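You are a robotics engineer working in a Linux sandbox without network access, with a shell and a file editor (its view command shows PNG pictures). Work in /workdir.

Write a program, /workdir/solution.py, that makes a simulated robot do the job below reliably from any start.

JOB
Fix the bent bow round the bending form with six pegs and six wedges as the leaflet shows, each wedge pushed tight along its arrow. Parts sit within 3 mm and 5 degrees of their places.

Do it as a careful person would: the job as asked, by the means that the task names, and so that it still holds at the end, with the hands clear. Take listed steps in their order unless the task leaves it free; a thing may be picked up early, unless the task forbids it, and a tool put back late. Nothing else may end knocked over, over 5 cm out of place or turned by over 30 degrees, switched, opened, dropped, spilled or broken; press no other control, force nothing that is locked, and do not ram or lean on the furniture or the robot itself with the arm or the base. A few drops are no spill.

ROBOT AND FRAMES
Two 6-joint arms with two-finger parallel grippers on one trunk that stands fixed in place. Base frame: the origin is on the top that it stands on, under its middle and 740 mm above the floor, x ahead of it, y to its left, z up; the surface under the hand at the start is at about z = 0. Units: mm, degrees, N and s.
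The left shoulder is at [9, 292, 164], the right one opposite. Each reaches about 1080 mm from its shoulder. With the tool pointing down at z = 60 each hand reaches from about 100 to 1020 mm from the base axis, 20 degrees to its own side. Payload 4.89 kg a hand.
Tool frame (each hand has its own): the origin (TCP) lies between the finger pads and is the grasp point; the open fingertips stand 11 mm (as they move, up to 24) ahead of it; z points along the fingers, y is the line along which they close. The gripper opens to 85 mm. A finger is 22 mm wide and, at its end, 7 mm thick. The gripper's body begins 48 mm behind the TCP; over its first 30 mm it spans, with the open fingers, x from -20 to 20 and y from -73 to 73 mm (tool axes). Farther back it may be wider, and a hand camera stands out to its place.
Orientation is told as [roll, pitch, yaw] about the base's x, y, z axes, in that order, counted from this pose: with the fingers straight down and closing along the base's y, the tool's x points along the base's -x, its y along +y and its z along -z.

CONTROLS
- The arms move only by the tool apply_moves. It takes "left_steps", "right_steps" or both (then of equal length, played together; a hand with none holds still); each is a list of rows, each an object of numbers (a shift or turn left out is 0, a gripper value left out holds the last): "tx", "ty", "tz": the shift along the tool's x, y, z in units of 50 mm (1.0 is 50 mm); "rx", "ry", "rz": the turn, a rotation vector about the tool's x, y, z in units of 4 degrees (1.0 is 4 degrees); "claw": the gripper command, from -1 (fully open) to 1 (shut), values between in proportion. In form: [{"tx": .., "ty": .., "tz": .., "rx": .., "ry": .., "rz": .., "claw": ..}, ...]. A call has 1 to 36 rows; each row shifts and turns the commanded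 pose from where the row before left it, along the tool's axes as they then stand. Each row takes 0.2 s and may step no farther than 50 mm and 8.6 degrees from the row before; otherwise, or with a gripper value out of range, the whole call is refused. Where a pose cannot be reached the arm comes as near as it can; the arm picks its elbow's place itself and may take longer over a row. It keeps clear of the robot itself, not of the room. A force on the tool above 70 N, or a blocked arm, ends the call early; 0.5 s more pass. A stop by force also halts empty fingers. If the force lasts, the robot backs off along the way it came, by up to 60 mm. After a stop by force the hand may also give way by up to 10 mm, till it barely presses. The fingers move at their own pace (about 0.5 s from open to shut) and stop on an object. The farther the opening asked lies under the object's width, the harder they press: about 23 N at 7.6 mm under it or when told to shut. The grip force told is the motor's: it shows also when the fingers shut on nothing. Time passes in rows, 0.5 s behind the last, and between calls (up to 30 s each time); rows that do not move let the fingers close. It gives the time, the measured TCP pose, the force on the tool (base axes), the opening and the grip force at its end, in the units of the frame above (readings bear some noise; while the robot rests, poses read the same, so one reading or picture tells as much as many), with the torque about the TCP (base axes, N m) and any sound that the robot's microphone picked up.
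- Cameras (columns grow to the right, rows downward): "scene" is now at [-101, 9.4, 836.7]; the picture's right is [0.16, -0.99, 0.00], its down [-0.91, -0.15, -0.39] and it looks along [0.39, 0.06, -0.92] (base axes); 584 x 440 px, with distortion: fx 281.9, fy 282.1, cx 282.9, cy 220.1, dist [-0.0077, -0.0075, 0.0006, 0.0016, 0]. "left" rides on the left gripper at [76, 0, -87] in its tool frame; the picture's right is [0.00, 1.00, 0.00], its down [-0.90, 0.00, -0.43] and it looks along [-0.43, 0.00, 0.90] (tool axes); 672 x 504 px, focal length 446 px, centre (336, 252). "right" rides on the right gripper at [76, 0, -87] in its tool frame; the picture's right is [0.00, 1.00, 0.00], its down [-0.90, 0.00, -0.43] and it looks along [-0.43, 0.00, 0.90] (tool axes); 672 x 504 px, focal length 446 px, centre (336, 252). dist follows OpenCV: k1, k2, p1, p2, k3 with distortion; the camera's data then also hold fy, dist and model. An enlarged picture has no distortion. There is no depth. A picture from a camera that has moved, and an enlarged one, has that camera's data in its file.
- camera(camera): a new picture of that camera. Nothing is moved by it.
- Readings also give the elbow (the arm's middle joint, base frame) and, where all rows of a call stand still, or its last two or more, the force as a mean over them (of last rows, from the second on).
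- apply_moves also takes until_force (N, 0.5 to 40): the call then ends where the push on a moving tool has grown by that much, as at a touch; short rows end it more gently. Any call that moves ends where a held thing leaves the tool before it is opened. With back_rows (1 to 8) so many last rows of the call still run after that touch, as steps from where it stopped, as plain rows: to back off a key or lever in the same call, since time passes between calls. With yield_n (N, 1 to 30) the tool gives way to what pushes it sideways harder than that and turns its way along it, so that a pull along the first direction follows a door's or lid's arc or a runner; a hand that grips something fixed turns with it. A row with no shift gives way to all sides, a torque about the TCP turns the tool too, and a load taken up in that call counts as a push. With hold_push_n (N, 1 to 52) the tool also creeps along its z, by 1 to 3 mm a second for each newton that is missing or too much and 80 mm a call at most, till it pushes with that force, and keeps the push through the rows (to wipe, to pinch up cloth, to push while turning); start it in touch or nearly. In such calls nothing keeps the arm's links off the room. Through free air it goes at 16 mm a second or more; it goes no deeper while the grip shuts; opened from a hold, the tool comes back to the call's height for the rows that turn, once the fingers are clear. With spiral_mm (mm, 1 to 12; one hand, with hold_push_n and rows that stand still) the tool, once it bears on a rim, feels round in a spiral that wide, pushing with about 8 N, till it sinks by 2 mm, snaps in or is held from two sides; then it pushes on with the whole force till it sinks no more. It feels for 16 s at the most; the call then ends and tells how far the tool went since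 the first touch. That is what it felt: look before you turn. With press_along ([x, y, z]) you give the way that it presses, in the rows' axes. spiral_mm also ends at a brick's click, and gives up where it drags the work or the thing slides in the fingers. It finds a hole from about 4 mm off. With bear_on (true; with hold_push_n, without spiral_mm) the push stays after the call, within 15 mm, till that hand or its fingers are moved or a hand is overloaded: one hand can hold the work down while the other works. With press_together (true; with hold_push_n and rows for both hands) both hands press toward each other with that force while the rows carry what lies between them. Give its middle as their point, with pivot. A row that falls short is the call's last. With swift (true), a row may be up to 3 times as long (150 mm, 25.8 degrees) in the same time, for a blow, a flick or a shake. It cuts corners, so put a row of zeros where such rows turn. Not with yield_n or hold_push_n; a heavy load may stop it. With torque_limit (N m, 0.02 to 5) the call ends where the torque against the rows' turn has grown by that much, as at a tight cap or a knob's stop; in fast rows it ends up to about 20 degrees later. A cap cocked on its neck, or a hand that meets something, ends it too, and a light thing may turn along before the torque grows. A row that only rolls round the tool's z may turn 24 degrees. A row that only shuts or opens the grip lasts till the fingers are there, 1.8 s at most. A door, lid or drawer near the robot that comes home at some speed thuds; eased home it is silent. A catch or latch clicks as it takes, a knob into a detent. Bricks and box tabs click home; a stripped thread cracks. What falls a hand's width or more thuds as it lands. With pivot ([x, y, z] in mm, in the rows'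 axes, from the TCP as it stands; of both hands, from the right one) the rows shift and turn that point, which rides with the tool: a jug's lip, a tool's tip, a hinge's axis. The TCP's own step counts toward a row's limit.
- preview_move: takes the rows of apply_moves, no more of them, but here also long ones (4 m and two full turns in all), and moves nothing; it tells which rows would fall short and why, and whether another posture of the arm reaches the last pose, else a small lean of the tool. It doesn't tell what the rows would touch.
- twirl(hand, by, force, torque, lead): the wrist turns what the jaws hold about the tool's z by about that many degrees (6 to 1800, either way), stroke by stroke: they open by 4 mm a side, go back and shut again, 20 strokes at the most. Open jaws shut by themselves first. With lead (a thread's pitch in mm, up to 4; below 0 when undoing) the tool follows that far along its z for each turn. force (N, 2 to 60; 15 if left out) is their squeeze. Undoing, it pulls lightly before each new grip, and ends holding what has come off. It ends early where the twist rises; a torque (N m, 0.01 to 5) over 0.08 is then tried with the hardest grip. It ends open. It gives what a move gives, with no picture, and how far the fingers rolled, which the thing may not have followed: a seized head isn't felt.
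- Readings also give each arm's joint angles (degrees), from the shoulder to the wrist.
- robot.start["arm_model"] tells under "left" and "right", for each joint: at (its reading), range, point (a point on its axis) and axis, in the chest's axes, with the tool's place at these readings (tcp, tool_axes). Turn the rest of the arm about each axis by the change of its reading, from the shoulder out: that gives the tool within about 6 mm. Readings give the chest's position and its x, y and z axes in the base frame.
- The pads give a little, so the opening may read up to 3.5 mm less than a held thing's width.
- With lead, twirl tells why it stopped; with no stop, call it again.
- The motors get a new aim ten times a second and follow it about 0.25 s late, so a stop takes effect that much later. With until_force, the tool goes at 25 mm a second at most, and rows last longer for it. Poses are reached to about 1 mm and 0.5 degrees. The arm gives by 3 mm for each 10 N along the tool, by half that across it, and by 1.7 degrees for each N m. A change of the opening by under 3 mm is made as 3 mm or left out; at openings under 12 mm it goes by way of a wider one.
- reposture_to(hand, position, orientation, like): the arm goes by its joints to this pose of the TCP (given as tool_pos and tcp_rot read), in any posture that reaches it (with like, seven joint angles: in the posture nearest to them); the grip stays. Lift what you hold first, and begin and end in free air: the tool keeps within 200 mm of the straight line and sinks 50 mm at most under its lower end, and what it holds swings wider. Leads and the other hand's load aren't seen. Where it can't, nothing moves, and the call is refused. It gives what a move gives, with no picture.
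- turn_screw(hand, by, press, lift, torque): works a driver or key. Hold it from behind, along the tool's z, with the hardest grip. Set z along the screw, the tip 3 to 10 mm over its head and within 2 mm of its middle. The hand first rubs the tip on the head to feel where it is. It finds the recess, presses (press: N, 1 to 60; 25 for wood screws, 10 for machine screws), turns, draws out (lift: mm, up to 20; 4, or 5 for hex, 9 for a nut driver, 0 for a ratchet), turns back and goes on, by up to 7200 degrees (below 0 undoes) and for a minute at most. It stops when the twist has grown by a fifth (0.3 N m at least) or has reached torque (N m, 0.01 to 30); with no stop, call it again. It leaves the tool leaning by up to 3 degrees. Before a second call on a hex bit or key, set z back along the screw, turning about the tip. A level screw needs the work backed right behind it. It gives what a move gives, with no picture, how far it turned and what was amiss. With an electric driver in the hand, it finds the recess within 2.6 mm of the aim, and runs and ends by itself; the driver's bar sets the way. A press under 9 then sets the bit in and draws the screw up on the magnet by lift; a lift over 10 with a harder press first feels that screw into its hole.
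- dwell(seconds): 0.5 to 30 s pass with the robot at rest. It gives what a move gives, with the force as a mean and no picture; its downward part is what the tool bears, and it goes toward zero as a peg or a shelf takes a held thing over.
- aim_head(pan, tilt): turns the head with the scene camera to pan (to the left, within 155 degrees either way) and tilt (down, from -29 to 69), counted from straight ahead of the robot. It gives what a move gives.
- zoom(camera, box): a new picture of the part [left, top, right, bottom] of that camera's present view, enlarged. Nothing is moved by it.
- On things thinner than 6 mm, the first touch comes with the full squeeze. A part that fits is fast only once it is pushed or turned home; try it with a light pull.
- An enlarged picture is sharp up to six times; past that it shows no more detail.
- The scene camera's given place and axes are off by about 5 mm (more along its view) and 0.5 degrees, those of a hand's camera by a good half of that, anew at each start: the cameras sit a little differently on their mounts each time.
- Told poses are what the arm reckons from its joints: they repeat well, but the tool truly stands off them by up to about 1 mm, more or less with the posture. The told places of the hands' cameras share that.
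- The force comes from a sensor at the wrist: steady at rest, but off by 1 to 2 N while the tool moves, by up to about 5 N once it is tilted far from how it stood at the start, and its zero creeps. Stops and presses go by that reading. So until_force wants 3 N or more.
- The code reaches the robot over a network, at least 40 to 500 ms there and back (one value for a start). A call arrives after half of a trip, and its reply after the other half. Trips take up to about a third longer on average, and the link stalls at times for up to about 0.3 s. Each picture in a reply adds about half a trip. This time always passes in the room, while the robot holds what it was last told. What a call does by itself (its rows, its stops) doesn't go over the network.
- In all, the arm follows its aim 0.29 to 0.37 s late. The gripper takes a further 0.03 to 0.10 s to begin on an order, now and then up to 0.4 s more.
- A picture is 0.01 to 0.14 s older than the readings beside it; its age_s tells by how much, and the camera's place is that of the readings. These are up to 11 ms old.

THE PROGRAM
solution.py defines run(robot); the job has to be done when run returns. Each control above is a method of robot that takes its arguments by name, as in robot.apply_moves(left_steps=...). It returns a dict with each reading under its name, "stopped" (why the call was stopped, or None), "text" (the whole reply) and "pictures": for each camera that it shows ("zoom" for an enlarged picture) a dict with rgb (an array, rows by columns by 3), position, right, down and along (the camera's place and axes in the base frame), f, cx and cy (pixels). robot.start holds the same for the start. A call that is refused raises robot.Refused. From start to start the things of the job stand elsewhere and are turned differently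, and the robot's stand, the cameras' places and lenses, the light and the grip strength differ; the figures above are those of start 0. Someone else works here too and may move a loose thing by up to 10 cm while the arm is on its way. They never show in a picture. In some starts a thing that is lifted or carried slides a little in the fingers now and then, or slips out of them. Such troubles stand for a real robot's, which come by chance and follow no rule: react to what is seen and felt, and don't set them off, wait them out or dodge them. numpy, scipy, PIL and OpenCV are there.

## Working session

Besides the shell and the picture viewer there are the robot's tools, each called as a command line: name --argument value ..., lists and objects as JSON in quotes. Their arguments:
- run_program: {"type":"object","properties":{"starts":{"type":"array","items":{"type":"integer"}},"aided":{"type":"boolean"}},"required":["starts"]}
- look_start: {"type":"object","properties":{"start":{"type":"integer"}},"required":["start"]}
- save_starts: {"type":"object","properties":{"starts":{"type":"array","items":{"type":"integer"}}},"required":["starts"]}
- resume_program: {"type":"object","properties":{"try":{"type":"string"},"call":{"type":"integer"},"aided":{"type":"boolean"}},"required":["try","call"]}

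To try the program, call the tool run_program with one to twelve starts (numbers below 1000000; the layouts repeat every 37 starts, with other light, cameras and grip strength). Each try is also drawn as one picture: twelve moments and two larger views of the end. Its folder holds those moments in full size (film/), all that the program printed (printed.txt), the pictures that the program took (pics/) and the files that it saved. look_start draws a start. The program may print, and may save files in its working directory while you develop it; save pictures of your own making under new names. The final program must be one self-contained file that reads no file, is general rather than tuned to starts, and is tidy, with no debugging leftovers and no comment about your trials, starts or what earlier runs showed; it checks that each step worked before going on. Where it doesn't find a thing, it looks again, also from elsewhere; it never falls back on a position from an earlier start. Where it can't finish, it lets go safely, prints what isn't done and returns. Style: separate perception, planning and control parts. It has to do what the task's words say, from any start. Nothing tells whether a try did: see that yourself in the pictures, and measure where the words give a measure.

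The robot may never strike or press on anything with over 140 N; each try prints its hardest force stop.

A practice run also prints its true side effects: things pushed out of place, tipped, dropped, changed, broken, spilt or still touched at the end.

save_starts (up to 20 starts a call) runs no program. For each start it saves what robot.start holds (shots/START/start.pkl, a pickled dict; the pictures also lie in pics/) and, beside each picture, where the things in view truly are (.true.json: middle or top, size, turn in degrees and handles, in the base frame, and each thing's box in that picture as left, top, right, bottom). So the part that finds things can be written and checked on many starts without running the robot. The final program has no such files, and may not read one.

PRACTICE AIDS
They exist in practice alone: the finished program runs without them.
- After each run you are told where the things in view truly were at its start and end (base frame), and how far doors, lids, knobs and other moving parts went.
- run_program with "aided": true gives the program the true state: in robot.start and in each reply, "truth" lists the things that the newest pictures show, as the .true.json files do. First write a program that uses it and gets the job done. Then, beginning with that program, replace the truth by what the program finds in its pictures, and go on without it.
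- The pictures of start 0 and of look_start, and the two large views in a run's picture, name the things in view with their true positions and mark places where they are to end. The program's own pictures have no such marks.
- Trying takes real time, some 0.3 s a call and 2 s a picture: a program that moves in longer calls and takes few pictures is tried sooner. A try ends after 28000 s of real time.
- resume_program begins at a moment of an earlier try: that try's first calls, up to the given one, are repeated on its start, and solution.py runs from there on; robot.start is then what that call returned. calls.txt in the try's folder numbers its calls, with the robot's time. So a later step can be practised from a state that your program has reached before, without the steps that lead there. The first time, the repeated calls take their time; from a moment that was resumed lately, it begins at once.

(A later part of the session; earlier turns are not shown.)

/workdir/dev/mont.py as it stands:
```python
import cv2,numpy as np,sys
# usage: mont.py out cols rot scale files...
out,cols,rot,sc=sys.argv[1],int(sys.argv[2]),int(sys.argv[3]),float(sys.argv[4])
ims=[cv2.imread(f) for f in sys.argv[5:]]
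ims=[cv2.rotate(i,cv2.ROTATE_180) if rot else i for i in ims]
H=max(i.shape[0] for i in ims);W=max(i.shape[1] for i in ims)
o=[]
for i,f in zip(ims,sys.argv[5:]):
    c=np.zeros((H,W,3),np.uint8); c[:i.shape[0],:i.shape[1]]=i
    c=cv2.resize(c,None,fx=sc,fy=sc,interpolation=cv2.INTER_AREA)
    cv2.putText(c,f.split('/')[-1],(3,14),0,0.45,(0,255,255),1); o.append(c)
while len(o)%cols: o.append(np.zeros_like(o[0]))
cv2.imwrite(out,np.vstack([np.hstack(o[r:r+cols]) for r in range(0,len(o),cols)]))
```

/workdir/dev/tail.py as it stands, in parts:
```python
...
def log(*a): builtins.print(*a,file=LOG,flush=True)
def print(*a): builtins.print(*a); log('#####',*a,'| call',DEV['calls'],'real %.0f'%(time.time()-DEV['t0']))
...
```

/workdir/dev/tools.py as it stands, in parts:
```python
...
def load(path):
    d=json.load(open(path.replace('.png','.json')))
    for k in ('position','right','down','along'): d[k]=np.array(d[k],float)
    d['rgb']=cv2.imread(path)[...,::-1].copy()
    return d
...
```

View /workdir/runs/016_start25/film.png

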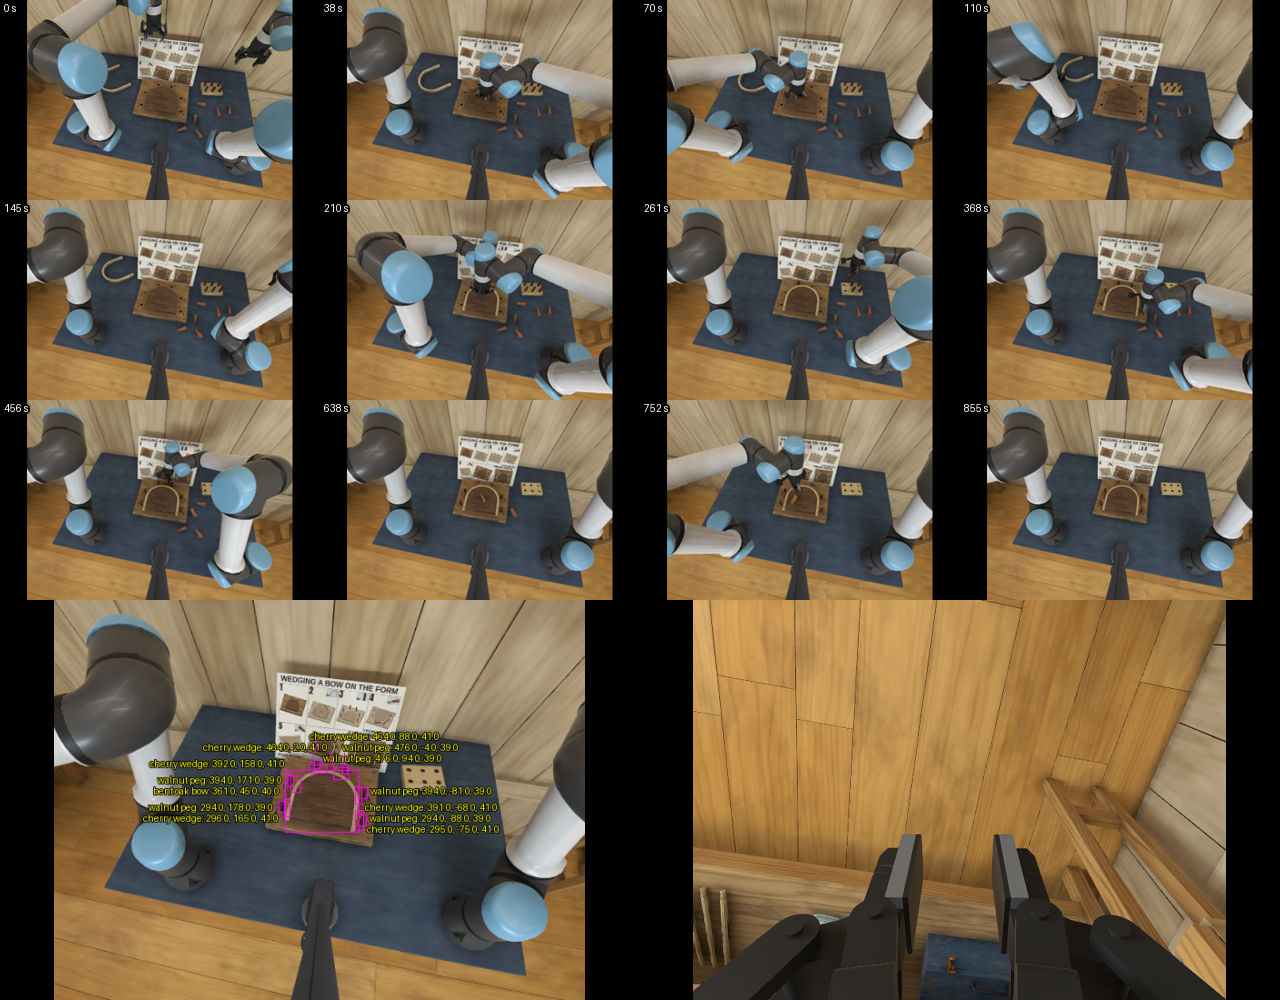

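```bash
cd /workdir && cat > dev/lg.sh <<'E'
#!/bin/bash
# lg.sh run from to : compact log between call numbers
awk -v a=$2 -v b=$3 '{ if ($1 ~ /^[0-9]+$/) c=$1; if (c>=a && c<=b) print }' runs/$1*/log.txt | grep -v "${4:-identify}" | sed 's/follow<move<//; s/follow<travel</T:/; s/STOP stopped in row/STOP/; s/([a-z]* hand): the force on the tool changed by as much as was asked.*//; s/ T \[[^]]*\]//; s/{.camera.: //' | cut -c1-${5:-210}
E
chmod +x dev/lg.sh; grep "#####" runs/016_start25/log.txt; dev/lg.sh 016 63 100
```

```text
##### done: find the parts | call 63 real 75
##### lay the bow: the bow was missed | call 73 real 83
##### done: lay the bow | call 119 real 141
##### done: set the left crown peg | call 139 real 167
##### done: set the left leg peg | call 159 real 188
##### done: set the left shoulder peg | call 177 real 208
##### done: set the right crown peg | call 194 real 225
##### done: set the right leg peg | call 213 real 241
##### done: set the right shoulder peg | call 230 real 256
##### drive the left crown wedge: the wedge slipped out of the fingers | call 237 real 262
##### done: drive the left crown wedge | call 264 real 288
##### done: drive the left leg wedge | call 287 real 311
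##### done: drive the left shoulder wedge | call 310 real 333
##### done: drive the right crown wedge | call 334 real 357
##### done: drive the right leg wedge | call 376 real 418
##### drive the right shoulder wedge: the wedge slipped out of the fingers | call 411 real 450
##### done: drive the right shoulder wedge | call 466 real 503
 63 zoom survey<get_ready<attempt 'scene', 'box': [104, 104, 272, 224]}
  find wedge []
##### done: find the parts | call 63 real 75
 65 t103.3 l T:look_over rows 14 [442.4, 439.2, 227.8] [0.1, 0.1, 2.8] F [-0.3, 0.3, 0.3] w 0.0 
 66 camera look_over<look_for<fetch 'left'}
  find bow [('BOW_FLAT', '(476.9,443.7,0.0) yaw 130.2 tilt 0.0', [([469.0, 449.0, 10.0], 41.0, 0)])]
 68 t106.2 l T:approach rows 6 [407.8, 526.8, 112.3] [0.1, 0.0, 40.3] F [-0.1, -0.3, 0.7] w 32.0 
  MOVE BOW_FLAT (476.9,443.7,0.0) yaw 130.2 tilt 0.0 take (407.8,525.6,27.0) yaw 40.2 tilt 0.0 target (379.4,44.7,40.0) yaw -0.1 tilt 0.0 final True
 69 camera confirm<fetch<lay_bow 'left'}
   refit bow (476.5,443.4,0.0) yaw 130.8 tilt 0.0 0.96 [([469.0, 449.0, 10.0], 41.0, 0)]
 70 t108.0 l pick rows 4 [406.1, 524.1, 57.0] [0.2, 0.0, 40.8] F [0.1, -0.4, 1.0] w 32.0 
 71 t110.4 l pick rows 8 [406.9, 524.6, 27.0] [0.2, 0.0, 40.8] F [-0.8, 0.7, 1.2] w 32.0 
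 72 t111.7 l set_opening<pick<fetch rows 2 [406.9, 524.7, 26.9] [-0.3, 0.2, 40.8] F [-0.8, -0.2, 1.4] w 0.0 
 73 t113.3 l set_opening<pick<fetch rows 2 [406.9, 524.7, 26.9] [-0.3, 0.2, 40.8] F [-0.5, 0.6, 1.3] w 32.0 
##### lay the bow: the bow was missed | call 73 real 83
 74 t115.3 l rise rows 6 [406.7, 524.3, 124.2] [-0.3, 0.1, 40.8] F [-0.7, 0.6, 0.0] w 32.0 
 76 t118.8 l T:rest rows 13 [-7.1, 793.0, 339.9] [-0.1, -0.4, 80.0] F [-0.3, -0.3, 0.1] w 32.0 
 77 zoom survey<search<approach 'scene', 'box': [0, 0, 583, 439]}
  find bow [('BOW_FLAT', '(663.3,-671.8,-0.0) yaw 172.7 tilt 0.0', [])]
 78 zoom survey<search<approach 'scene', 'box': [436, 113, 583, 259]}
  find bow []
 80 t127.6 r T:approach rows 22 [557.2, -660.6, 110.1] [0.1, 0.1, 82.6] F [-0.3, -0.3, 0.2] w 32.0 
  MOVE BOW_FLAT (663.3,-671.8,-0.0) yaw 172.7 tilt 0.0 take (556.9,-658.2,27.0) yaw 82.7 tilt 0.0 target (379.4,44.7,40.0) yaw -0.1 tilt 0.0 final True
 81 camera confirm<fetch<lay_bow 'right'}
   refit bow (660.8,-671.8,0.0) yaw 172.9 tilt 0.0 0.1 []
 83 t131.7 r T:look_over rows 15 [631.4, -658.6, 231.4] [-0.2, 0.0, -22.8] F [-0.2, -0.1, -0.2] w 0.0 
 84 camera look_over<look_for<confirm 'right'}
  find bow []
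 86 t136.2 r T:rest rows 16 [-6.8, -795.2, 338.2] [0.2, 0.0, -80.0] F [0.3, 0.0, 0.0] w 0.0 
 87 zoom survey<search<approach 'scene', 'box': [0, 0, 583, 439]}
  find bow [('BOW_FLAT', '(663.2,-671.4,-0.0) yaw 172.6 tilt 0.0', [])]
 88 zoom survey<search<approach 'scene', 'box': [436, 113, 583, 259]}
  find bow []
 90 t145.0 r T:approach rows 22 [556.6, -656.3, 111.4] [0.1, -0.2, 82.5] F [-0.4, 0.1, 0.4] w 32.0 
  MOVE BOW_FLAT (663.2,-671.4,-0.0) yaw 172.6 tilt 0.0 take (556.9,-657.5,27.0) yaw 82.6 tilt 0.0 target (379.4,44.7,40.0) yaw -0.1 tilt 0.0 final True
 91 camera confirm<fetch<lay_bow 'right'}
   refit bow (662.6,-672.7,-0.0) yaw 173.2 tilt 0.0 0.08 []
 93 t149.1 r T:look_over rows 15 [631.7, -657.5, 230.4] [-0.4, 0.0, -22.5] F [-0.1, 0.0, -0.4] w 0.0 
 94 camera look_over<look_for<confirm 'right'}
  find bow []
 96 t153.9 r T:rest rows 16 [-6.6, -794.7, 338.1] [0.3, 0.1, -79.9] F [-0.1, -0.1, 0.1] w 0.0 
 97 zoom survey<search<approach 'scene', 'box': [0, 0, 583, 439]}
  find bow [('BOW_FLAT', '(615.7,399.6,0.0) yaw -47.9 tilt 0.0', [])]
 98 zoom survey<search<approach 'scene', 'box': [116, 88, 295, 215]}
  find bow [('BOW_FLAT', '(571.0,446.8,0.0) yaw 130.9 tilt 0.0', [([562.0, 455.0, 10.0], 41.0, 0)])]
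 100 t161.0 l T:approach rows 15 [501.3, 528.1, 113.1] [0.0, 0.2, 41.0] F [-1.0, 0.7, 0.9] w 32.0 
  MOVE BOW_FLAT (571.0,446.8,0.0) yaw 130.9 tilt 0.0 take (500.8,527.9,27.0) yaw 40.9 tilt 0.0 target (379.4,44.7,40.0) yaw -0.1 tilt 0.0 final True
```

```bash
cd /workdir && dev/lg.sh 016 231 311 "zzz" 190
```

```text
 232 t410.9 r T:approach rows 11 [292.4, -188.3, 115.5] [0.2, -0.1, -12.1] F [0.0, 0.0, 0.1] w 32.0 
  MOVE WEDGE_UPRIGHT (263.7,-185.4,-0.0) yaw 174.7 tilt 0.0 take (292.6,-187.9,31.0) yaw -11.9 tilt 0.0 target (483.1,65.7,41.0) yaw 131.0 tilt 0.0 final True
 233 camera confirm<fetch<drive_wedge 'right'}
   refit wedge (263.8,-184.4,0.0) yaw 174.0 tilt 0.0 0.85 [([262.0, -185.0, 11.0], 175.0, 0)]
   identify wedge [ 264. -185.   -0.] ('WEDGE_UPRIGHT', '(263.7,-184.4,0.0) yaw 174.0 tilt 0.0') 0.85
 234 t412.9 r pick rows 4 [292.8, -187.1, 61.1] [0.1, 0.0, -12.6] F [0.1, 0.0, 0.4] w 32.0 
 235 t415.2 r pick rows 8 [292.9, -187.0, 31.5] [0.1, 0.0, -12.6] F [0.4, 0.3, 0.6] w 32.0 
 236 t416.8 r set_opening<pick<fetch rows 2 [292.9, -186.9, 31.4] [-0.3, -0.2, -12.6] F [0.2, -0.1, 0.5] w 18.4 
 237 t419.1 r pick rows 9 [292.9, -187.5, 116.3] [-0.3, -0.2, -12.6] F [0.1, -0.1, -0.4] w 0.0 STOP 9 (right hand): the held thing left the tool; the commanded pose is now the measured one
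##### drive the left crown wedge: the wedge slipped out of the fingers | call 237 real 262
 238 t420.3 r rise rows 2 [292.8, -187.3, 124.0] [-0.3, -0.2, -12.6] F [0.1, -0.1, -0.5] w 0.0 
 240 t423.0 r T:look_over rows 9 [268.2, -211.4, 229.3] [0.0, 0.1, 44.9] F [0.2, -0.2, -0.1] w 0.0 
 241 camera look_over<look_for<recover 'right'}
   identify wedge [ 317. -171.    0.] ('WEDGE_ON_SIDE', '(311.1,-176.1,0.0) yaw -141.9 tilt 0.0') 0.97
   identify wedge [ 389. -235.    0.] ('WEDGE_UPRIGHT', '(387.1,-223.6,-0.0) yaw 87.4 tilt 0.0') 0.92
   identify wedge [ 333. -339.    0.] ('WEDGE_UPRIGHT', '(346.3,-333.9,0.0) yaw 8.6 tilt 0.0') 0.92
   identify wedge [ 193. -115.    0.] ('WEDGE_UPRIGHT', '(183.0,-103.3,-0.0) yaw 119.4 tilt 0.0') 0.93
   identify wedge [ 161. -219.    0.] ('WEDGE_UPRIGHT', '(176.1,-209.9,0.0) yaw 40.8 tilt 0.0') 0.92
   identify wedge [ 353. -411.    0.] ('WEDGE_UPRIGHT', '(372.7,-409.9,-0.0) yaw -3.4 tilt 0.0') 0.62
  find wedge [('WEDGE_ON_SIDE', '(311.1,-176.1,0.0) yaw -141.9 tilt 0.0', [([309.0, -177.0, 5.0], -141.0, 90)]), ('WEDGE_UPRIGHT', '(183.0,-103.3,-0.0) yaw 119.4 tilt 0.0', [([181.0, -105.0,
 243 t431.8 r T:approach rows 29 [318.3, -338.1, 117.5] [-0.1, 0.2, -178.1] F [-0.2, 0.1, 0.5] w 32.0 
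  MOVE WEDGE_UPRIGHT (346.3,-333.9,0.0) yaw 8.6 tilt 0.0 take (317.6,-338.3,31.0) yaw -178.1 tilt 0.0 target (483.1,65.7,41.0) yaw 131.0 tilt 0.0 final True
 244 camera confirm<fetch<drive_wedge 'right'}
   refit wedge (347.6,-335.0,0.0) yaw 8.7 tilt 0.0 0.88 [([347.0, -334.0, 11.0], 10.0, 0)]
   identify wedge [ 346. -334.    0.] ('WEDGE_UPRIGHT', '(347.6,-335.0,0.0) yaw 8.7 tilt 0.0') 0.88
 245 t433.9 r pick rows 4 [318.7, -339.7, 60.9] [0.0, 0.0, -178.0] F [0.2, -0.1, 0.5] w 32.0 
 246 t436.1 r pick rows 7 [318.4, -339.7, 31.2] [0.0, 0.0, -178.0] F [0.2, -0.1, 0.2] w 32.0 
 247 t437.5 r set_opening<pick<fetch rows 2 [318.6, -339.7, 31.4] [0.1, -0.4, -178.0] F [0.2, 0.0, 1.1] w 18.4 
 248 t440.1 r pick rows 9 [318.2, -339.9, 116.6] [0.1, -0.5, -178.0] F [0.0, 0.0, -0.8] w 18.4 
 250 t444.4 r T:drive_wedge rows 17 [501.5, 43.1, 121.1] [0.4, -0.3, -56.2] F [0.1, -0.3, 0.1] w 18.4 
 251 camera drive_wedge<attempt<g 'right'}
  load wedge moved [-0.28  0.77 -0.08] [0.02 0.   2.82] 0.82 (484.7,66.2,101.0) yaw 127.6 tilt 0.5 [([483.0, 66.0, 101.0], 129.0, 1)]
 252 t446.6 r move_exactly rows 4 [500.8, 42.5, 87.5] [0.0, -0.2, -53.7] F [0.1, -0.2, 0.4] w 18.4 
 253 t449.3 r put_down rows 10 [500.8, 42.4, 61.1] [0.1, 0.3, -53.7] F [0.2, 0.2, 0.7] w 18.4 STOP 10 
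 254 t450.6 r set_opening<release<put_down rows 2 [500.8, 42.4, 61.0] [0.1, 0.3, -53.7] F [0.0, 0.0, 0.3] w 23.1 
 255 t452.0 r rise rows 3 [500.7, 42.3, 92.0] [0.1, 0.3, -53.7] F [0.3, 0.0, -0.6] w 23.1 
 256 t453.2 r push_wedge rows 2 [514.5, 31.6, 92.1] [-0.1, -0.1, -49.7] F [-0.3, 0.0, 0.3] w 0.0 
 257 t455.6 r push_wedge rows 8 [513.6, 30.7, 59.4] [-0.1, -0.1, -49.7] F [-0.2, 0.1, 0.3] w 0.0 
 258 t459.3 r push_wedge rows 15 [483.8, 44.6, 58.8] [0.2, 0.3, -66.2] F [0.1, -0.3, -0.2] w 0.0 
 259 camera push_wedge<drive_wedge<attempt 'right'}
  wedge [22.91  1.15  0.38] 0.91 [([467.0, 83.0, 41.0], 118.0, 0)]
 260 t461.2 r push_wedge rows 4 [481.9, 48.2, 58.7] [0.2, 0.3, -66.2] F [0.4, -0.2, 0.1] w 0.0 
 261 camera push_wedge<drive_wedge<attempt 'right'}
  wedge [26.93  0.67 -0.54] 0.9 [([464.0, 86.0, 41.0], 117.0, 0)]
 262 t462.8 r push_wedge rows 2 [480.7, 49.2, 58.7] [0.2, 0.3, -66.2] F [0.2, 0.0, 0.1] w 0.0 
 263 camera push_wedge<drive_wedge<attempt 'right'}
  wedge [28.37  0.89 -1.43] 0.9 [([464.0, 87.0, 41.0], 116.0, 0)]
 264 t465.6 r push_wedge rows 8 [482.1, 45.3, 123.4] [0.2, 0.3, -66.2] F [0.2, 0.1, -0.6] w 0.0 
##### done: drive the left crown wedge | call 264 real 288
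 266 t468.3 r T:approach rows 8 [386.4, -252.3, 116.5] [-0.1, 0.0, -99.1] F [0.1, 0.3, 0.2] w 32.0 
  MOVE WEDGE_UPRIGHT (387.1,-223.6,-0.0) yaw 87.4 tilt 0.0 take (385.9,-252.6,31.0) yaw -99.2 tilt 0.0 target (320.9,176.9,41.0) yaw -152.4 tilt 0.0 final True
 267 camera confirm<fetch<drive_wedge 'right'}
   refit wedge (388.2,-223.8,0.0) yaw 87.7 tilt 0.0 0.89 [([386.0, -223.0, 11.0], 88.0, 0)]
   identify wedge [ 387. -224.   -0.] ('WEDGE_UPRIGHT', '(388.2,-223.8,0.0) yaw 87.7 tilt 0.0') 0.89
 268 t470.3 r pick rows 4 [387.5, -253.3, 61.5] [0.0, -0.1, -99.1] F [0.2, 0.2, 0.3] w 32.0 
 269 t472.7 r pick rows 8 [387.4, -252.5, 30.5] [-0.1, -0.1, -98.6] F [0.0, -0.2, 0.3] w 32.0 
 270 t474.1 r set_opening<pick<fetch rows 2 [387.4, -252.5, 30.4] [-0.1, -0.1, -98.6] F [-0.1, -0.1, 0.2] w 18.4 
 271 t476.6 r pick rows 9 [386.9, -252.3, 115.9] [-0.1, -0.1, -98.6] F [0.1, -0.2, -0.7] w 18.4 
 273 t481.1 r T:drive_wedge rows 18 [348.7, 191.2, 120.7] [0.1, -0.2, 20.2] F [0.2, -0.5, 0.0] w 18.4 
 274 camera drive_wedge<attempt<g 'right'}
  load wedge moved [-0.41  0.32 -0.15] [0.03 0.01 1.  ] 0.68 (323.0,178.9,100.8) yaw -154.1 tilt 0.2 [([322.0, 178.0, 101.0], -153.0, 0)]
 275 t483.2 r move_exactly rows 4 [347.6, 190.7, 86.2] [0.0, 0.0, 21.3] F [0.1, -0.2, 0.3] w 18.4 
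 276 t485.6 r put_down rows 9 [347.7, 190.5, 60.2] [0.0, 0.0, 21.2] F [-0.4, -0.1, 0.9] w 18.4 STOP 9 
 277 t487.1 r set_opening<release<put_down rows 2 [347.7, 190.5, 60.2] [0.0, 0.0, 21.2] F [0.2, 0.0, 0.2] w 23.1 
 278 t488.4 r rise rows 3 [347.7, 190.6, 92.2] [0.0, -0.1, 21.2] F [0.3, 0.0, -0.4] w 23.1 
 279 t489.6 r push_wedge rows 2 [359.5, 204.8, 91.5] [-0.1, 0.0, 27.1] F [0.0, -0.2, 0.0] w 0.0 
 280 t492.0 r push_wedge rows 8 [359.6, 204.7, 59.6] [0.0, 0.0, 27.0] F [0.4, 0.0, 0.3] w 0.0 
 281 t495.9 r push_wedge rows 16 [341.9, 176.9, 58.8] [0.1, -0.1, 5.9] F [0.7, 0.1, 0.1] w 0.0 
 282 camera push_wedge<drive_wedge<attempt 'right'}
  wedge [21.46 -0.2   3.75] 0.89 [([301.0, 166.0, 41.0], -169.0, 0)]
 283 t498.1 r push_wedge rows 5 [336.0, 176.0, 58.8] [0.1, -0.1, 5.9] F [0.5, 0.1, 0.1] w 0.0 
 284 camera push_wedge<drive_wedge<attempt 'right'}
  wedge [26.    0.18 -0.11] 0.87 [([296.0, 165.0, 41.0], -173.0, 0)]
 285 t499.6 r push_wedge rows 2 [335.1, 176.3, 59.2] [0.1, -0.2, 5.9] F [2.6, 0.8, 0.2] w 0.0 
 286 camera push_wedge<drive_wedge<attempt 'right'}
  wedge [28.59 -0.49  0.56] 0.86 [([295.0, 164.0, 41.0], -173.0, 0)]
 287 t502.4 r push_wedge rows 8 [338.6, 176.3, 123.8] [0.1, -0.1, 5.9] F [0.1, -0.3, -0.5] w 0.0 
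##### done: drive the left leg wedge | call 287 real 311
 289 t508.8 r T:approach rows 26 [342.7, -408.1, 116.5] [0.2, 0.0, 169.7] F [-0.1, 0.2, 0.3] w 32.0 
  MOVE WEDGE_UPRIGHT (372.7,-409.9,-0.0) yaw -3.4 tilt 0.0 take (343.8,-408.3,31.0) yaw 169.9 tilt 0.0 target (420.7,157.5,41.0) yaw -179.0 tilt 0.0 final True
 290 camera confirm<fetch<drive_wedge 'right'}
   refit wedge (374.7,-410.4,0.0) yaw -2.7 tilt 0.0 0.91 [([374.0, -409.0, 11.0], -2.0, 0)]
   identify wedge [ 373. -410.   -0.] ('WEDGE_UPRIGHT', '(374.8,-410.4,0.0) yaw -2.7 tilt 0.0') 0.91
 291 t510.9 r pick rows 4 [346.1, -408.7, 61.5] [-0.2, -0.3, 170.6] F [0.1, 0.3, 0.2] w 32.0 
 292 t513.2 r pick rows 8 [346.0, -409.3, 30.3] [0.1, 0.2, 170.6] F [0.1, 0.1, 0.4] w 32.0 
 293 t514.6 r set_opening<pick<fetch rows 2 [346.0, -409.3, 30.3] [0.1, 0.2, 170.6] F [0.3, 0.2, 0.5] w 18.4 
 294 t517.2 r pick rows 9 [345.1, -409.1, 115.1] [0.1, 0.2, 170.6] F [0.1, -0.2, -0.2] w 18.4 
 296 t523.3 r T:drive_wedge rows 26 [449.5, 157.1, 120.7] [0.0, 0.2, -6.4] F [-0.1, -0.2, 0.0] w 18.4 
 297 camera drive_wedge<attempt<g 'right'}
  load wedge moved [-2.76  0.56  0.28] [0.55 4.64 1.8 ] 0.74 (423.0,158.0,102.9) yaw 178.5 tilt 4.9 [([422.0, 157.0, 100.0], 180.0, 4)]
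 298 t525.5 r move_exactly rows 4 [446.7, 157.3, 87.4] [0.6, -4.8, -4.4] F [0.3, -0.1, 0.3] w 18.4 
 299 t528.1 r put_down rows 10 [446.4, 157.5, 59.8] [0.6, -4.8, -4.4] F [0.7, -0.2, 1.4] w 18.4 STOP 10 
 300 t529.5 r set_opening<release<put_down rows 2 [446.4, 157.5, 59.8] [0.6, -4.8, -4.4] F [0.2, -0.1, 0.2] w 23.1 
 301 t530.9 r rise rows 3 [446.4, 157.3, 92.0] [0.6, -4.8, -4.4] F [0.5, -0.6, -0.1] w 23.1 
 302 t532.2 r push_wedge rows 3 [467.9, 159.9, 92.4] [-0.1, 0.1, 0.5] F [-0.1, 0.1, 0.0] w 0.0 
 303 t534.6 r push_wedge rows 8 [468.1, 158.5, 57.9] [-0.1, 0.1, 0.0] F [0.1, 0.2, 0.3] w 0.0 
 304 t538.4 r push_wedge rows 15 [437.2, 145.7, 59.1] [0.1, 0.0, -16.1] F [0.3, -0.1, 0.0] w 0.0 
 305 camera push_wedge<drive_wedge<attempt 'right'}
  wedge [22.57  0.99  0.78] 0.9 [([397.0, 157.0, 41.0], 169.0, 0)]
 306 t540.6 r push_wedge rows 5 [432.4, 146.9, 58.8] [0.1, 0.0, -16.1] F [0.7, -0.3, -0.2] w 0.0 
 307 camera push_wedge<drive_wedge<attempt 'right'}
  wedge [27.59  0.44 -0.37] 0.91 [([392.0, 158.0, 41.0], 168.0, 0)]
 308 t542.1 r push_wedge rows 2 [431.4, 145.8, 58.6] [0.1, 0.0, -16.1] F [0.6, -0.1, 0.0] w 0.0 
 309 camera push_wedge<drive_wedge<attempt 'right'}
  wedge [28.2   1.03 -1.65] 0.91 [([392.0, 158.0, 41.0], 166.0, 0)]
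 310 t544.8 r push_wedge rows 8 [435.0, 144.8, 124.0] [0.1, 0.0, -16.1] F [0.2, -0.2, -0.1] w 0.0 
##### done: drive the left shoulder wedge | call 310 real 333
```

```bash
cd /workdir && dev/lg.sh 016 335 468 "identify\|pick\|set_opening" 170
```

```text
 336 t591.7 r T:rest rows 33 [-4.4, -794.9, 339.0] [-0.2, 0.1, -79.7] F [0.3, 0.3, -0.2] w 0.0 
 338 t607.4 r T:approach rows 25 [180.7, -206.7, 120.4] [-0.1, 0.0, 47.4] F [0.3, -0.2, 0.2] w 26.9 
  MOVE WEDGE_UPRIGHT (176.1,-209.9,0.0) yaw 40.8 tilt 0.0 take (178.3,-206.3,34.0) yaw 47.5 tilt 0.0 target (353.4,44.8,65.0) yaw 29.9 tilt 0.0 final False
 339 camera confirm<fetch<drive_wedge 'right'}
   refit wedge (175.8,-210.9,0.0) yaw 40.9 tilt 0.0 0.93 [([175.0, -212.0, 11.0], 41.0, 0)]
 345 t618.8 r T:set_aside rows 12 [356.3, 48.2, 173.2] [0.3, -0.1, 36.6] F [0.0, -0.1, -0.2] w 12.4 
 346 camera set_aside<fetch<drive_wedge 'right'}
  load wedge moved [0.59 0.19 0.13] [ 0.    0.01 -0.06] 0.82 (352.9,45.0,150.1) yaw 30.0 tilt 0.3 [([352.0, 44.0, 149.0], 31.0, 1)]
 347 t621.3 r move_exactly rows 6 [357.0, 48.5, 115.1] [-0.1, 0.1, 36.6] F [0.2, -0.1, 0.6] w 12.4 
 348 t622.4 r move_exactly rows 2 [357.1, 48.6, 113.9] [-0.1, 0.1, 36.6] F [0.2, -0.1, 0.3] w 12.4 
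 349 t624.7 r put_down rows 9 [356.8, 47.7, 89.1] [-0.1, 0.1, 36.6] F [0.3, 0.3, 1.0] w 12.4 STOP 8 
 351 t628.7 r set_aside rows 9 [356.3, 47.3, 174.3] [-0.1, 0.1, 36.1] F [-0.1, 0.1, -0.4] w 27.2 
 353 t638.3 r T:rest rows 28 [-2.6, -796.4, 334.6] [0.4, 0.2, -79.9] F [0.5, 0.3, 0.4] w 27.2 
 355 t648.1 l T:approach rows 34 [328.8, 30.5, 170.7] [0.1, 0.0, -143.4] F [-0.4, 0.2, 1.2] w 32.0 
  MOVE WEDGE_UPRIGHT (353.4,44.8,54.0) yaw 29.9 tilt 0.0 take (328.2,30.4,85.0) yaw -143.4 tilt 0.0 target (320.5,-87.3,41.0) yaw 152.2 tilt 0.0 final True
 356 camera confirm<fetch<drive_wedge 'left'}
   refit wedge (353.0,43.2,54.0) yaw 31.5 tilt 0.0 0.94 [([352.0, 44.0, 65.0], 32.0, 0)]
 362 t660.4 l T:drive_wedge rows 17 [347.4, -100.9, 121.3] [-0.1, -0.2, -20.8] F [-0.8, 0.1, 1.1] w 18.4 
 363 camera drive_wedge<attempt<g 'left'}
  load wedge moved [-0.54  0.12 -0.15] [-0.05 -0.   -0.28] 0.68 (322.3,-87.7,101.3) yaw 152.8 tilt 0.2 [([321.0, -88.0, 101.0], 153.0, 1)]
 364 t662.6 l move_exactly rows 4 [345.1, -100.7, 86.7] [0.0, -0.1, -21.4] F [-0.7, -0.1, 1.3] w 18.4 
 365 t665.0 l put_down rows 9 [345.7, -100.9, 61.2] [0.0, -0.1, -21.4] F [-0.7, -0.5, 1.9] w 18.4 STOP 9 
 367 t667.7 l rise rows 3 [345.5, -100.9, 91.9] [0.0, -0.1, -21.4] F [-0.2, -0.2, 0.2] w 23.1 
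 368 t668.9 l push_wedge rows 2 [358.2, -114.8, 91.7] [0.0, 0.0, -27.7] F [-0.5, 0.2, 0.8] w 0.0 
 369 t671.3 l push_wedge rows 8 [358.0, -115.0, 59.1] [0.0, 0.0, -27.7] F [-0.8, -0.4, 1.0] w 0.0 
 370 t675.3 l push_wedge rows 16 [340.0, -86.7, 59.0] [0.1, -0.1, -6.9] F [0.1, -0.4, 0.8] w 0.0 
 371 camera push_wedge<drive_wedge<attempt 'left'}
  wedge [23.84 -0.05  1.93] 0.8 [([299.0, -75.0, 41.0], 172.0, 0)]
 372 t677.3 l push_wedge rows 4 [336.7, -85.7, 58.9] [0.1, -0.1, -6.9] F [0.5, -0.4, 0.8] w 0.0 
 373 camera push_wedge<drive_wedge<attempt 'left'}
  wedge [24.7  -0.74  1.26] 0.82 [([296.0, -75.0, 41.0], 173.0, 0)]
 374 t679.0 l push_wedge rows 3 [335.4, -85.3, 59.1] [0.0, -0.2, -6.9] F [1.9, -1.1, 0.5] w 0.0 
 375 camera push_wedge<drive_wedge<attempt 'left'}
  wedge [28.71 -0.42  0.74] 0.81 [([295.0, -74.0, 41.0], 173.0, 0)]
 376 t681.7 l push_wedge rows 8 [338.2, -85.2, 124.1] [0.1, -0.1, -6.9] F [-1.1, 0.7, 0.2] w 0.0 
##### done: drive the right leg wedge | call 376 real 418
 378 t685.2 l T:approach rows 12 [279.9, -201.0, 100.0] [0.1, -39.7, 38.1] F [-0.9, -0.1, 1.5] w 36.0 
  MOVE WEDGE_ON_SIDE (311.1,-176.1,0.0) yaw -141.9 tilt 0.0 take (307.8,-178.8,27.5) yaw 38.1 tilt 40.0 target (353.4,44.8,84.0) yaw -30.1 tilt 90.0 final False
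 379 camera confirm<fetch<drive_wedge 'left'}
   refit wedge (311.1,-176.3,0.0) yaw -141.3 tilt 0.0 0.95 [([309.0, -177.0, 5.0], -141.0, 90)]
 385 t697.9 l T:set_aside rows 19 [388.3, 103.6, 146.0] [0.2, 56.8, 60.0] F [-0.1, 0.6, -0.8] w 21.9 
 386 camera set_aside<fetch<drive_wedge 'left'}
  load wedge moved [-0.7   0.16 -1.08] [ 0.01 -0.78  0.22] 0.88 (377.5,85.4,144.2) yaw -126.9 tilt 89.9 [([377.0, 86.0, 146.0], -65.0, 90)]
 387 t700.3 l move_exactly rows 6 [364.0, 62.8, 111.5] [-0.1, 57.2, 60.0] F [-0.3, 1.2, -0.9] w 21.9 
 388 t702.7 l put_down rows 9 [364.2, 63.3, 83.9] [0.6, 57.5, 60.6] F [0.1, 0.1, 0.3] w 21.9 STOP 9 
 390 t706.6 l set_aside rows 9 [387.1, 103.3, 143.9] [0.6, 57.5, 60.6] F [-0.7, 0.2, -1.1] w 36.0 
 392 t712.2 l T:approach rows 22 [306.1, 73.2, 159.9] [-0.4, -44.9, -29.7] F [0.6, 0.7, 0.3] w 33.2 
  MOVE WEDGE_ON_END (353.4,44.8,54.0) yaw -30.1 tilt 0.0 take (339.3,52.9,90.7) yaw -30.1 tilt 45.0 target (353.4,44.8,65.0) yaw -30.1 tilt 0.0 final False
 393 camera confirm<fetch<drive_wedge 'left'}
   refit wedge (355.4,43.7,54.0) yaw -29.4 tilt 0.0 0.81 [([353.0, 45.0, 84.0], 44.0, 90)]
 399 t723.8 l T:set_aside rows 13 [393.2, 21.9, 150.2] [-0.2, 45.1, -30.2] F [-2.0, 0.6, 1.6] w 15.1 
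 400 camera set_aside<fetch<drive_wedge 'left'}
  load wedge moved [0.24 0.56 0.04] [ 0.02  0.01 -0.7 ] 0.88 (387.5,25.9,134.0) yaw -29.5 tilt 0.4 [([387.0, 26.0, 136.0], -30.0, 1)]
 401 t726.0 l move_exactly rows 6 [359.3, 41.3, 107.5] [-0.2, 45.0, -30.7] F [-1.5, 0.5, 1.6] w 15.1 
 402 t728.6 l put_down rows 10 [359.2, 41.0, 79.1] [-0.9, 45.2, -31.6] F [-1.5, 0.9, 3.0] w 15.1 STOP 10 
 404 t732.6 l set_aside rows 9 [393.0, 21.7, 148.0] [-0.9, 45.1, -31.6] F [-2.3, 0.1, 1.3] w 32.8 
 406 t739.4 l T:approach rows 29 [328.9, 58.9, 170.0] [0.0, 0.0, 156.4] F [-0.4, 0.0, 0.9] w 32.8 
  MOVE WEDGE_UPRIGHT (353.4,44.8,54.0) yaw -30.1 tilt 0.0 take (328.4,59.4,85.0) yaw 156.6 tilt 0.0 target (420.3,-68.2,41.0) yaw 178.8 tilt 0.0 final True
 407 camera confirm<fetch<drive_wedge 'left'}
   refit wedge (353.6,44.1,54.0) yaw -30.7 tilt 0.0 0.89 [([353.0, 45.0, 65.0], -31.0, 0)]
##### drive the right shoulder wedge: the wedge slipped out of the fingers | call 411 real 450
 413 t752.4 l T:look_over rows 20 [308.1, 87.4, 230.6] [0.1, -0.2, -53.4] F [-0.5, 0.0, 0.1] w 0.0 
 414 camera look_over<look_for<recover 'left'}
  find wedge [('WEDGE_ON_SIDE', '(332.1,97.6,54.0) yaw 157.1 tilt 0.0', [([331.0, 98.0, 59.0], 157.0, 90)])]
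 416 t756.2 l T:approach rows 10 [295.2, 113.4, 153.8] [0.3, -39.6, -22.9] F [-0.2, -0.3, 0.9] w 36.0 
  MOVE WEDGE_ON_SIDE (332.1,97.6,54.0) yaw 157.1 tilt 0.0 take (328.1,99.3,81.5) yaw -22.9 tilt 40.0 target (353.4,44.8,84.0) yaw -120.1 tilt 90.0 final False
 417 camera confirm<fetch<drive_wedge 'left'}
   refit wedge (333.3,96.9,54.0) yaw 157.4 tilt 0.0 0.93 [([331.0, 98.0, 59.0], 157.0, 90)]
 423 t768.1 l T:set_aside rows 14 [412.7, 11.8, 146.6] [0.1, 56.6, -30.1] F [-2.7, 0.3, 1.1] w 21.9 
 424 camera set_aside<fetch<drive_wedge 'left'}
  load wedge moved [ 0.22  0.13 -0.  ] [ 0.   -0.08  0.53] 0.76 (393.4,23.3,145.0) yaw 78.7 tilt 89.6 [([393.0, 23.0, 147.0], 168.0, 90)]
 425 t770.6 l move_exactly rows 6 [372.7, 32.5, 111.5] [0.1, 56.6, -29.6] F [-2.2, -0.2, 2.1] w 21.9 
 426 t773.2 l put_down rows 10 [373.4, 33.7, 83.1] [0.7, 57.2, -29.1] F [-1.9, 0.6, 2.7] w 21.9 STOP 10 
 428 t777.2 l set_aside rows 9 [413.0, 10.7, 142.5] [0.7, 57.1, -29.1] F [-3.0, 1.2, 1.1] w 36.0 
 430 t782.6 l T:approach rows 22 [381.6, 92.8, 160.6] [-0.2, 45.0, 59.8] F [0.0, -0.1, -0.6] w 33.2 
  MOVE WEDGE_ON_END (353.4,44.8,54.0) yaw -120.1 tilt 0.0 take (361.6,58.9,90.7) yaw 59.9 tilt 45.0 target (353.4,44.8,65.0) yaw -120.1 tilt 0.0 final False
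 431 camera confirm<fetch<drive_wedge 'left'}
   refit wedge (354.6,45.2,54.0) yaw -119.6 tilt 0.0 0.82 [([354.0, 45.0, 84.0], -75.0, 90)]
 433 t791.2 l T:approach rows 35 [327.0, -3.0, 159.6] [0.0, 45.0, -119.4] F [-1.6, 0.2, 2.3] w 33.2 
  MOVE WEDGE_ON_END (354.6,45.3,54.0) yaw 60.4 tilt 0.0 take (346.6,31.1,90.7) yaw -119.6 tilt 45.0 target (353.4,44.8,65.0) yaw 89.9 tilt 0.0 final False
 434 camera confirm<fetch<drive_wedge 'left'}
   refit wedge (355.3,44.6,54.0) yaw 60.6 tilt 0.0 0.9 [([354.0, 45.0, 84.0], -75.0, 90)]
 440 t803.5 l T:set_aside rows 16 [353.7, 90.1, 150.1] [0.0, -44.9, -90.3] F [-0.3, -0.6, -1.0] w 15.1 
 441 camera set_aside<fetch<drive_wedge 'left'}
  load wedge moved [-2.25  0.31  3.4 ] [-0.26  1.24 -0.17] 0.84 (353.9,79.5,133.1) yaw 90.0 tilt 1.3 [([353.0, 84.0, 134.0], 90.0, 1)]
 442 t805.7 l move_exactly rows 6 [352.9, 56.1, 107.9] [-0.4, -46.3, -90.1] F [0.5, 0.4, -0.2] w 15.1 
 443 t808.4 l put_down rows 10 [353.8, 56.1, 79.6] [0.4, -46.4, -90.7] F [-0.2, 0.0, -0.5] w 15.1 STOP 10 
 445 t812.4 l set_aside rows 9 [353.4, 95.7, 148.1] [0.4, -46.5, -90.7] F [-0.2, 0.2, -1.0] w 32.8 
 447 t814.9 l T:approach rows 8 [353.8, 15.7, 170.2] [0.3, 0.3, -83.6] F [-0.9, 0.7, 0.0] w 32.8 
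  MOVE WEDGE_UPRIGHT (353.4,44.8,54.0) yaw 89.9 tilt 0.0 take (353.3,15.8,85.0) yaw -83.4 tilt 0.0 target (420.3,-68.2,41.0) yaw 178.8 tilt 0.0 final True
 448 camera confirm<fetch<drive_wedge 'left'}
   refit wedge (354.3,49.0,54.0) yaw 89.8 tilt 0.0 0.96 [([353.0, 50.0, 65.0], 90.0, 0)]
 454 t826.6 l T:drive_wedge rows 13 [450.3, -69.7, 121.8] [-0.4, 0.1, 5.7] F [-0.9, 0.6, 0.3] w 18.4 
 455 camera drive_wedge<attempt<g 'left'}
  load wedge moved [1.18 0.54 8.58] [ -0.56 -15.47   0.09] 0.79 (422.1,-68.6,85.7) yaw 178.7 tilt 15.4 [([422.0, -68.0, 84.0], 179.0, 15)]
 456 t828.7 l move_exactly rows 4 [456.8, -68.6, 94.6] [-0.2, 15.5, 5.4] F [-0.7, 0.1, 1.2] w 18.4 
 457 t831.3 l put_down rows 10 [457.6, -68.8, 69.3] [-0.7, 15.4, 5.3] F [-0.5, 0.0, 0.9] w 18.4 STOP 10 
 459 t834.1 l rise rows 3 [457.4, -69.1, 91.3] [-0.7, 15.4, 5.3] F [-0.6, 0.0, -0.1] w 23.1 
 460 t835.7 l push_wedge rows 4 [466.4, -71.0, 91.9] [-0.2, 0.2, -1.0] F [-0.7, 0.5, 1.1] w 0.0 
 461 t838.0 l push_wedge rows 8 [466.1, -70.8, 59.1] [0.3, 0.0, -1.4] F [-0.3, 0.0, 0.8] w 0.0 
 462 t841.8 l push_wedge rows 15 [437.0, -56.6, 59.0] [-0.2, -0.2, 15.2] F [0.2, 0.1, 0.6] w 0.0 
 463 camera push_wedge<drive_wedge<attempt 'left'}
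  wedge [21.79 -0.07  2.85] 0.87 [([396.0, -68.0, 41.0], -171.0, 0)]
 464 t844.0 l push_wedge rows 5 [431.4, -56.6, 58.7] [-0.2, -0.2, 15.2] F [0.7, 0.6, 0.4] w 0.0 
 465 camera push_wedge<drive_wedge<attempt 'left'}
  wedge [28.07 -0.39  1.1 ] 0.85 [([391.0, -68.0, 41.0], -169.0, 0)]
 466 t846.8 l push_wedge rows 8 [434.5, -56.1, 123.8] [-0.2, -0.2, 15.2] F [-0.1, 0.1, 0.0] w 0.0 
##### done: drive the right shoulder wedge | call 466 real 503
 468 t854.9 l T:rest rows 29 [-8.6, 791.8, 341.5] [0.1, 0.0, 80.3] F [-0.2, 0.1, 0.5] w 0.0 
```

```bash
cd /workdir/runs/016_start25 && python3 ../../dev/mont.py /tmp/m.png 3 0 0.85 v263_wedge.jpg v286_wedge.jpg v309_wedge.jpg v333_wedge.jpg v373_wedge.jpg v465_wedge.jpg; cd ../..; dev/lg.sh 016 318 334 "identify\|pick\|set_opening" 170; python3 -c "
import json;d=json.load(open('shots/0/pics/000_scene.true.json'));print(d.keys());print(d['things'][0])"
```

```text
 319 t560.7 r T:drive_wedge rows 17 [502.1, 44.6, 120.6] [0.1, -0.1, 54.8] F [0.2, -0.2, 0.1] w 18.4 
 320 camera drive_wedge<attempt<g 'right'}
  load wedge moved [-0.15 -0.03 -0.11] [ 0.01  0.01 -0.5 ] 0.86 (483.0,23.1,100.7) yaw -131.4 tilt 0.1 [([483.0, 22.0, 101.0], -130.0, 0)]
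 321 t563.1 r move_exactly rows 4 [501.6, 44.1, 87.3] [-0.3, 0.3, 54.8] F [0.1, 0.3, 0.2] w 18.4 
 322 t564.3 r move_exactly rows 2 [501.6, 44.0, 87.2] [0.1, -0.1, 54.3] F [0.1, 0.1, -0.1] w 18.4 
 323 t566.8 r put_down rows 10 [501.6, 44.0, 60.5] [0.1, -0.1, 54.3] F [0.4, 0.3, 1.1] w 18.4 STOP 10 
 325 t569.5 r rise rows 3 [501.6, 44.0, 92.3] [0.1, -0.1, 54.3] F [0.2, -0.2, -0.4] w 23.1 
 326 t570.7 r push_wedge rows 2 [514.2, 55.7, 91.2] [0.1, 0.0, 48.1] F [-0.2, -0.6, 0.1] w 0.0 
 327 t573.1 r push_wedge rows 8 [514.6, 54.9, 59.6] [0.1, 0.0, 48.1] F [0.4, -0.1, 0.7] w 0.0 
 328 t576.9 r push_wedge rows 15 [484.6, 42.2, 58.6] [-0.2, 0.0, 64.8] F [0.7, 0.2, 0.2] w 0.0 
 329 camera push_wedge<drive_wedge<attempt 'right'}
  wedge [24.54 -1.32  3.96] 0.83 [([465.0, 5.0, 41.0], -122.0, 0)]
 330 t578.7 r push_wedge rows 3 [482.7, 40.0, 58.6] [-0.2, 0.0, 64.8] F [0.4, 0.4, 0.0] w 0.0 
 331 camera push_wedge<drive_wedge<attempt 'right'}
  wedge [26.21 -1.05  2.07] 0.83 [([464.0, 3.0, 41.0], -121.0, 0)]
 332 t580.4 r push_wedge rows 2 [481.2, 39.8, 59.3] [-0.2, 0.0, 64.8] F [0.6, 0.4, 0.0] w 0.0 
 333 camera push_wedge<drive_wedge<attempt 'right'}
  wedge [28.44  0.36  0.  ] 0.89 [([464.0, 2.0, 41.0], -118.0, 1)]
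 334 t583.2 r push_wedge rows 8 [482.9, 42.7, 124.1] [-0.2, 0.1, 64.8] F [0.1, 0.5, -0.2] w 0.0 
##### done: drive the right crown wedge | call 334 real 357
dict_keys(['time_s', 'things'])
{'name': 'bent oak bow', 'centre': [321.0, 430.0, 10.0], 'size': [228.0, 209.0, 20.0], 'yaw': 107.0, 'tilt': 0, 'foot_top_z': [0.0, 20.0], 'box': [172, 157, 213, 218]}
```

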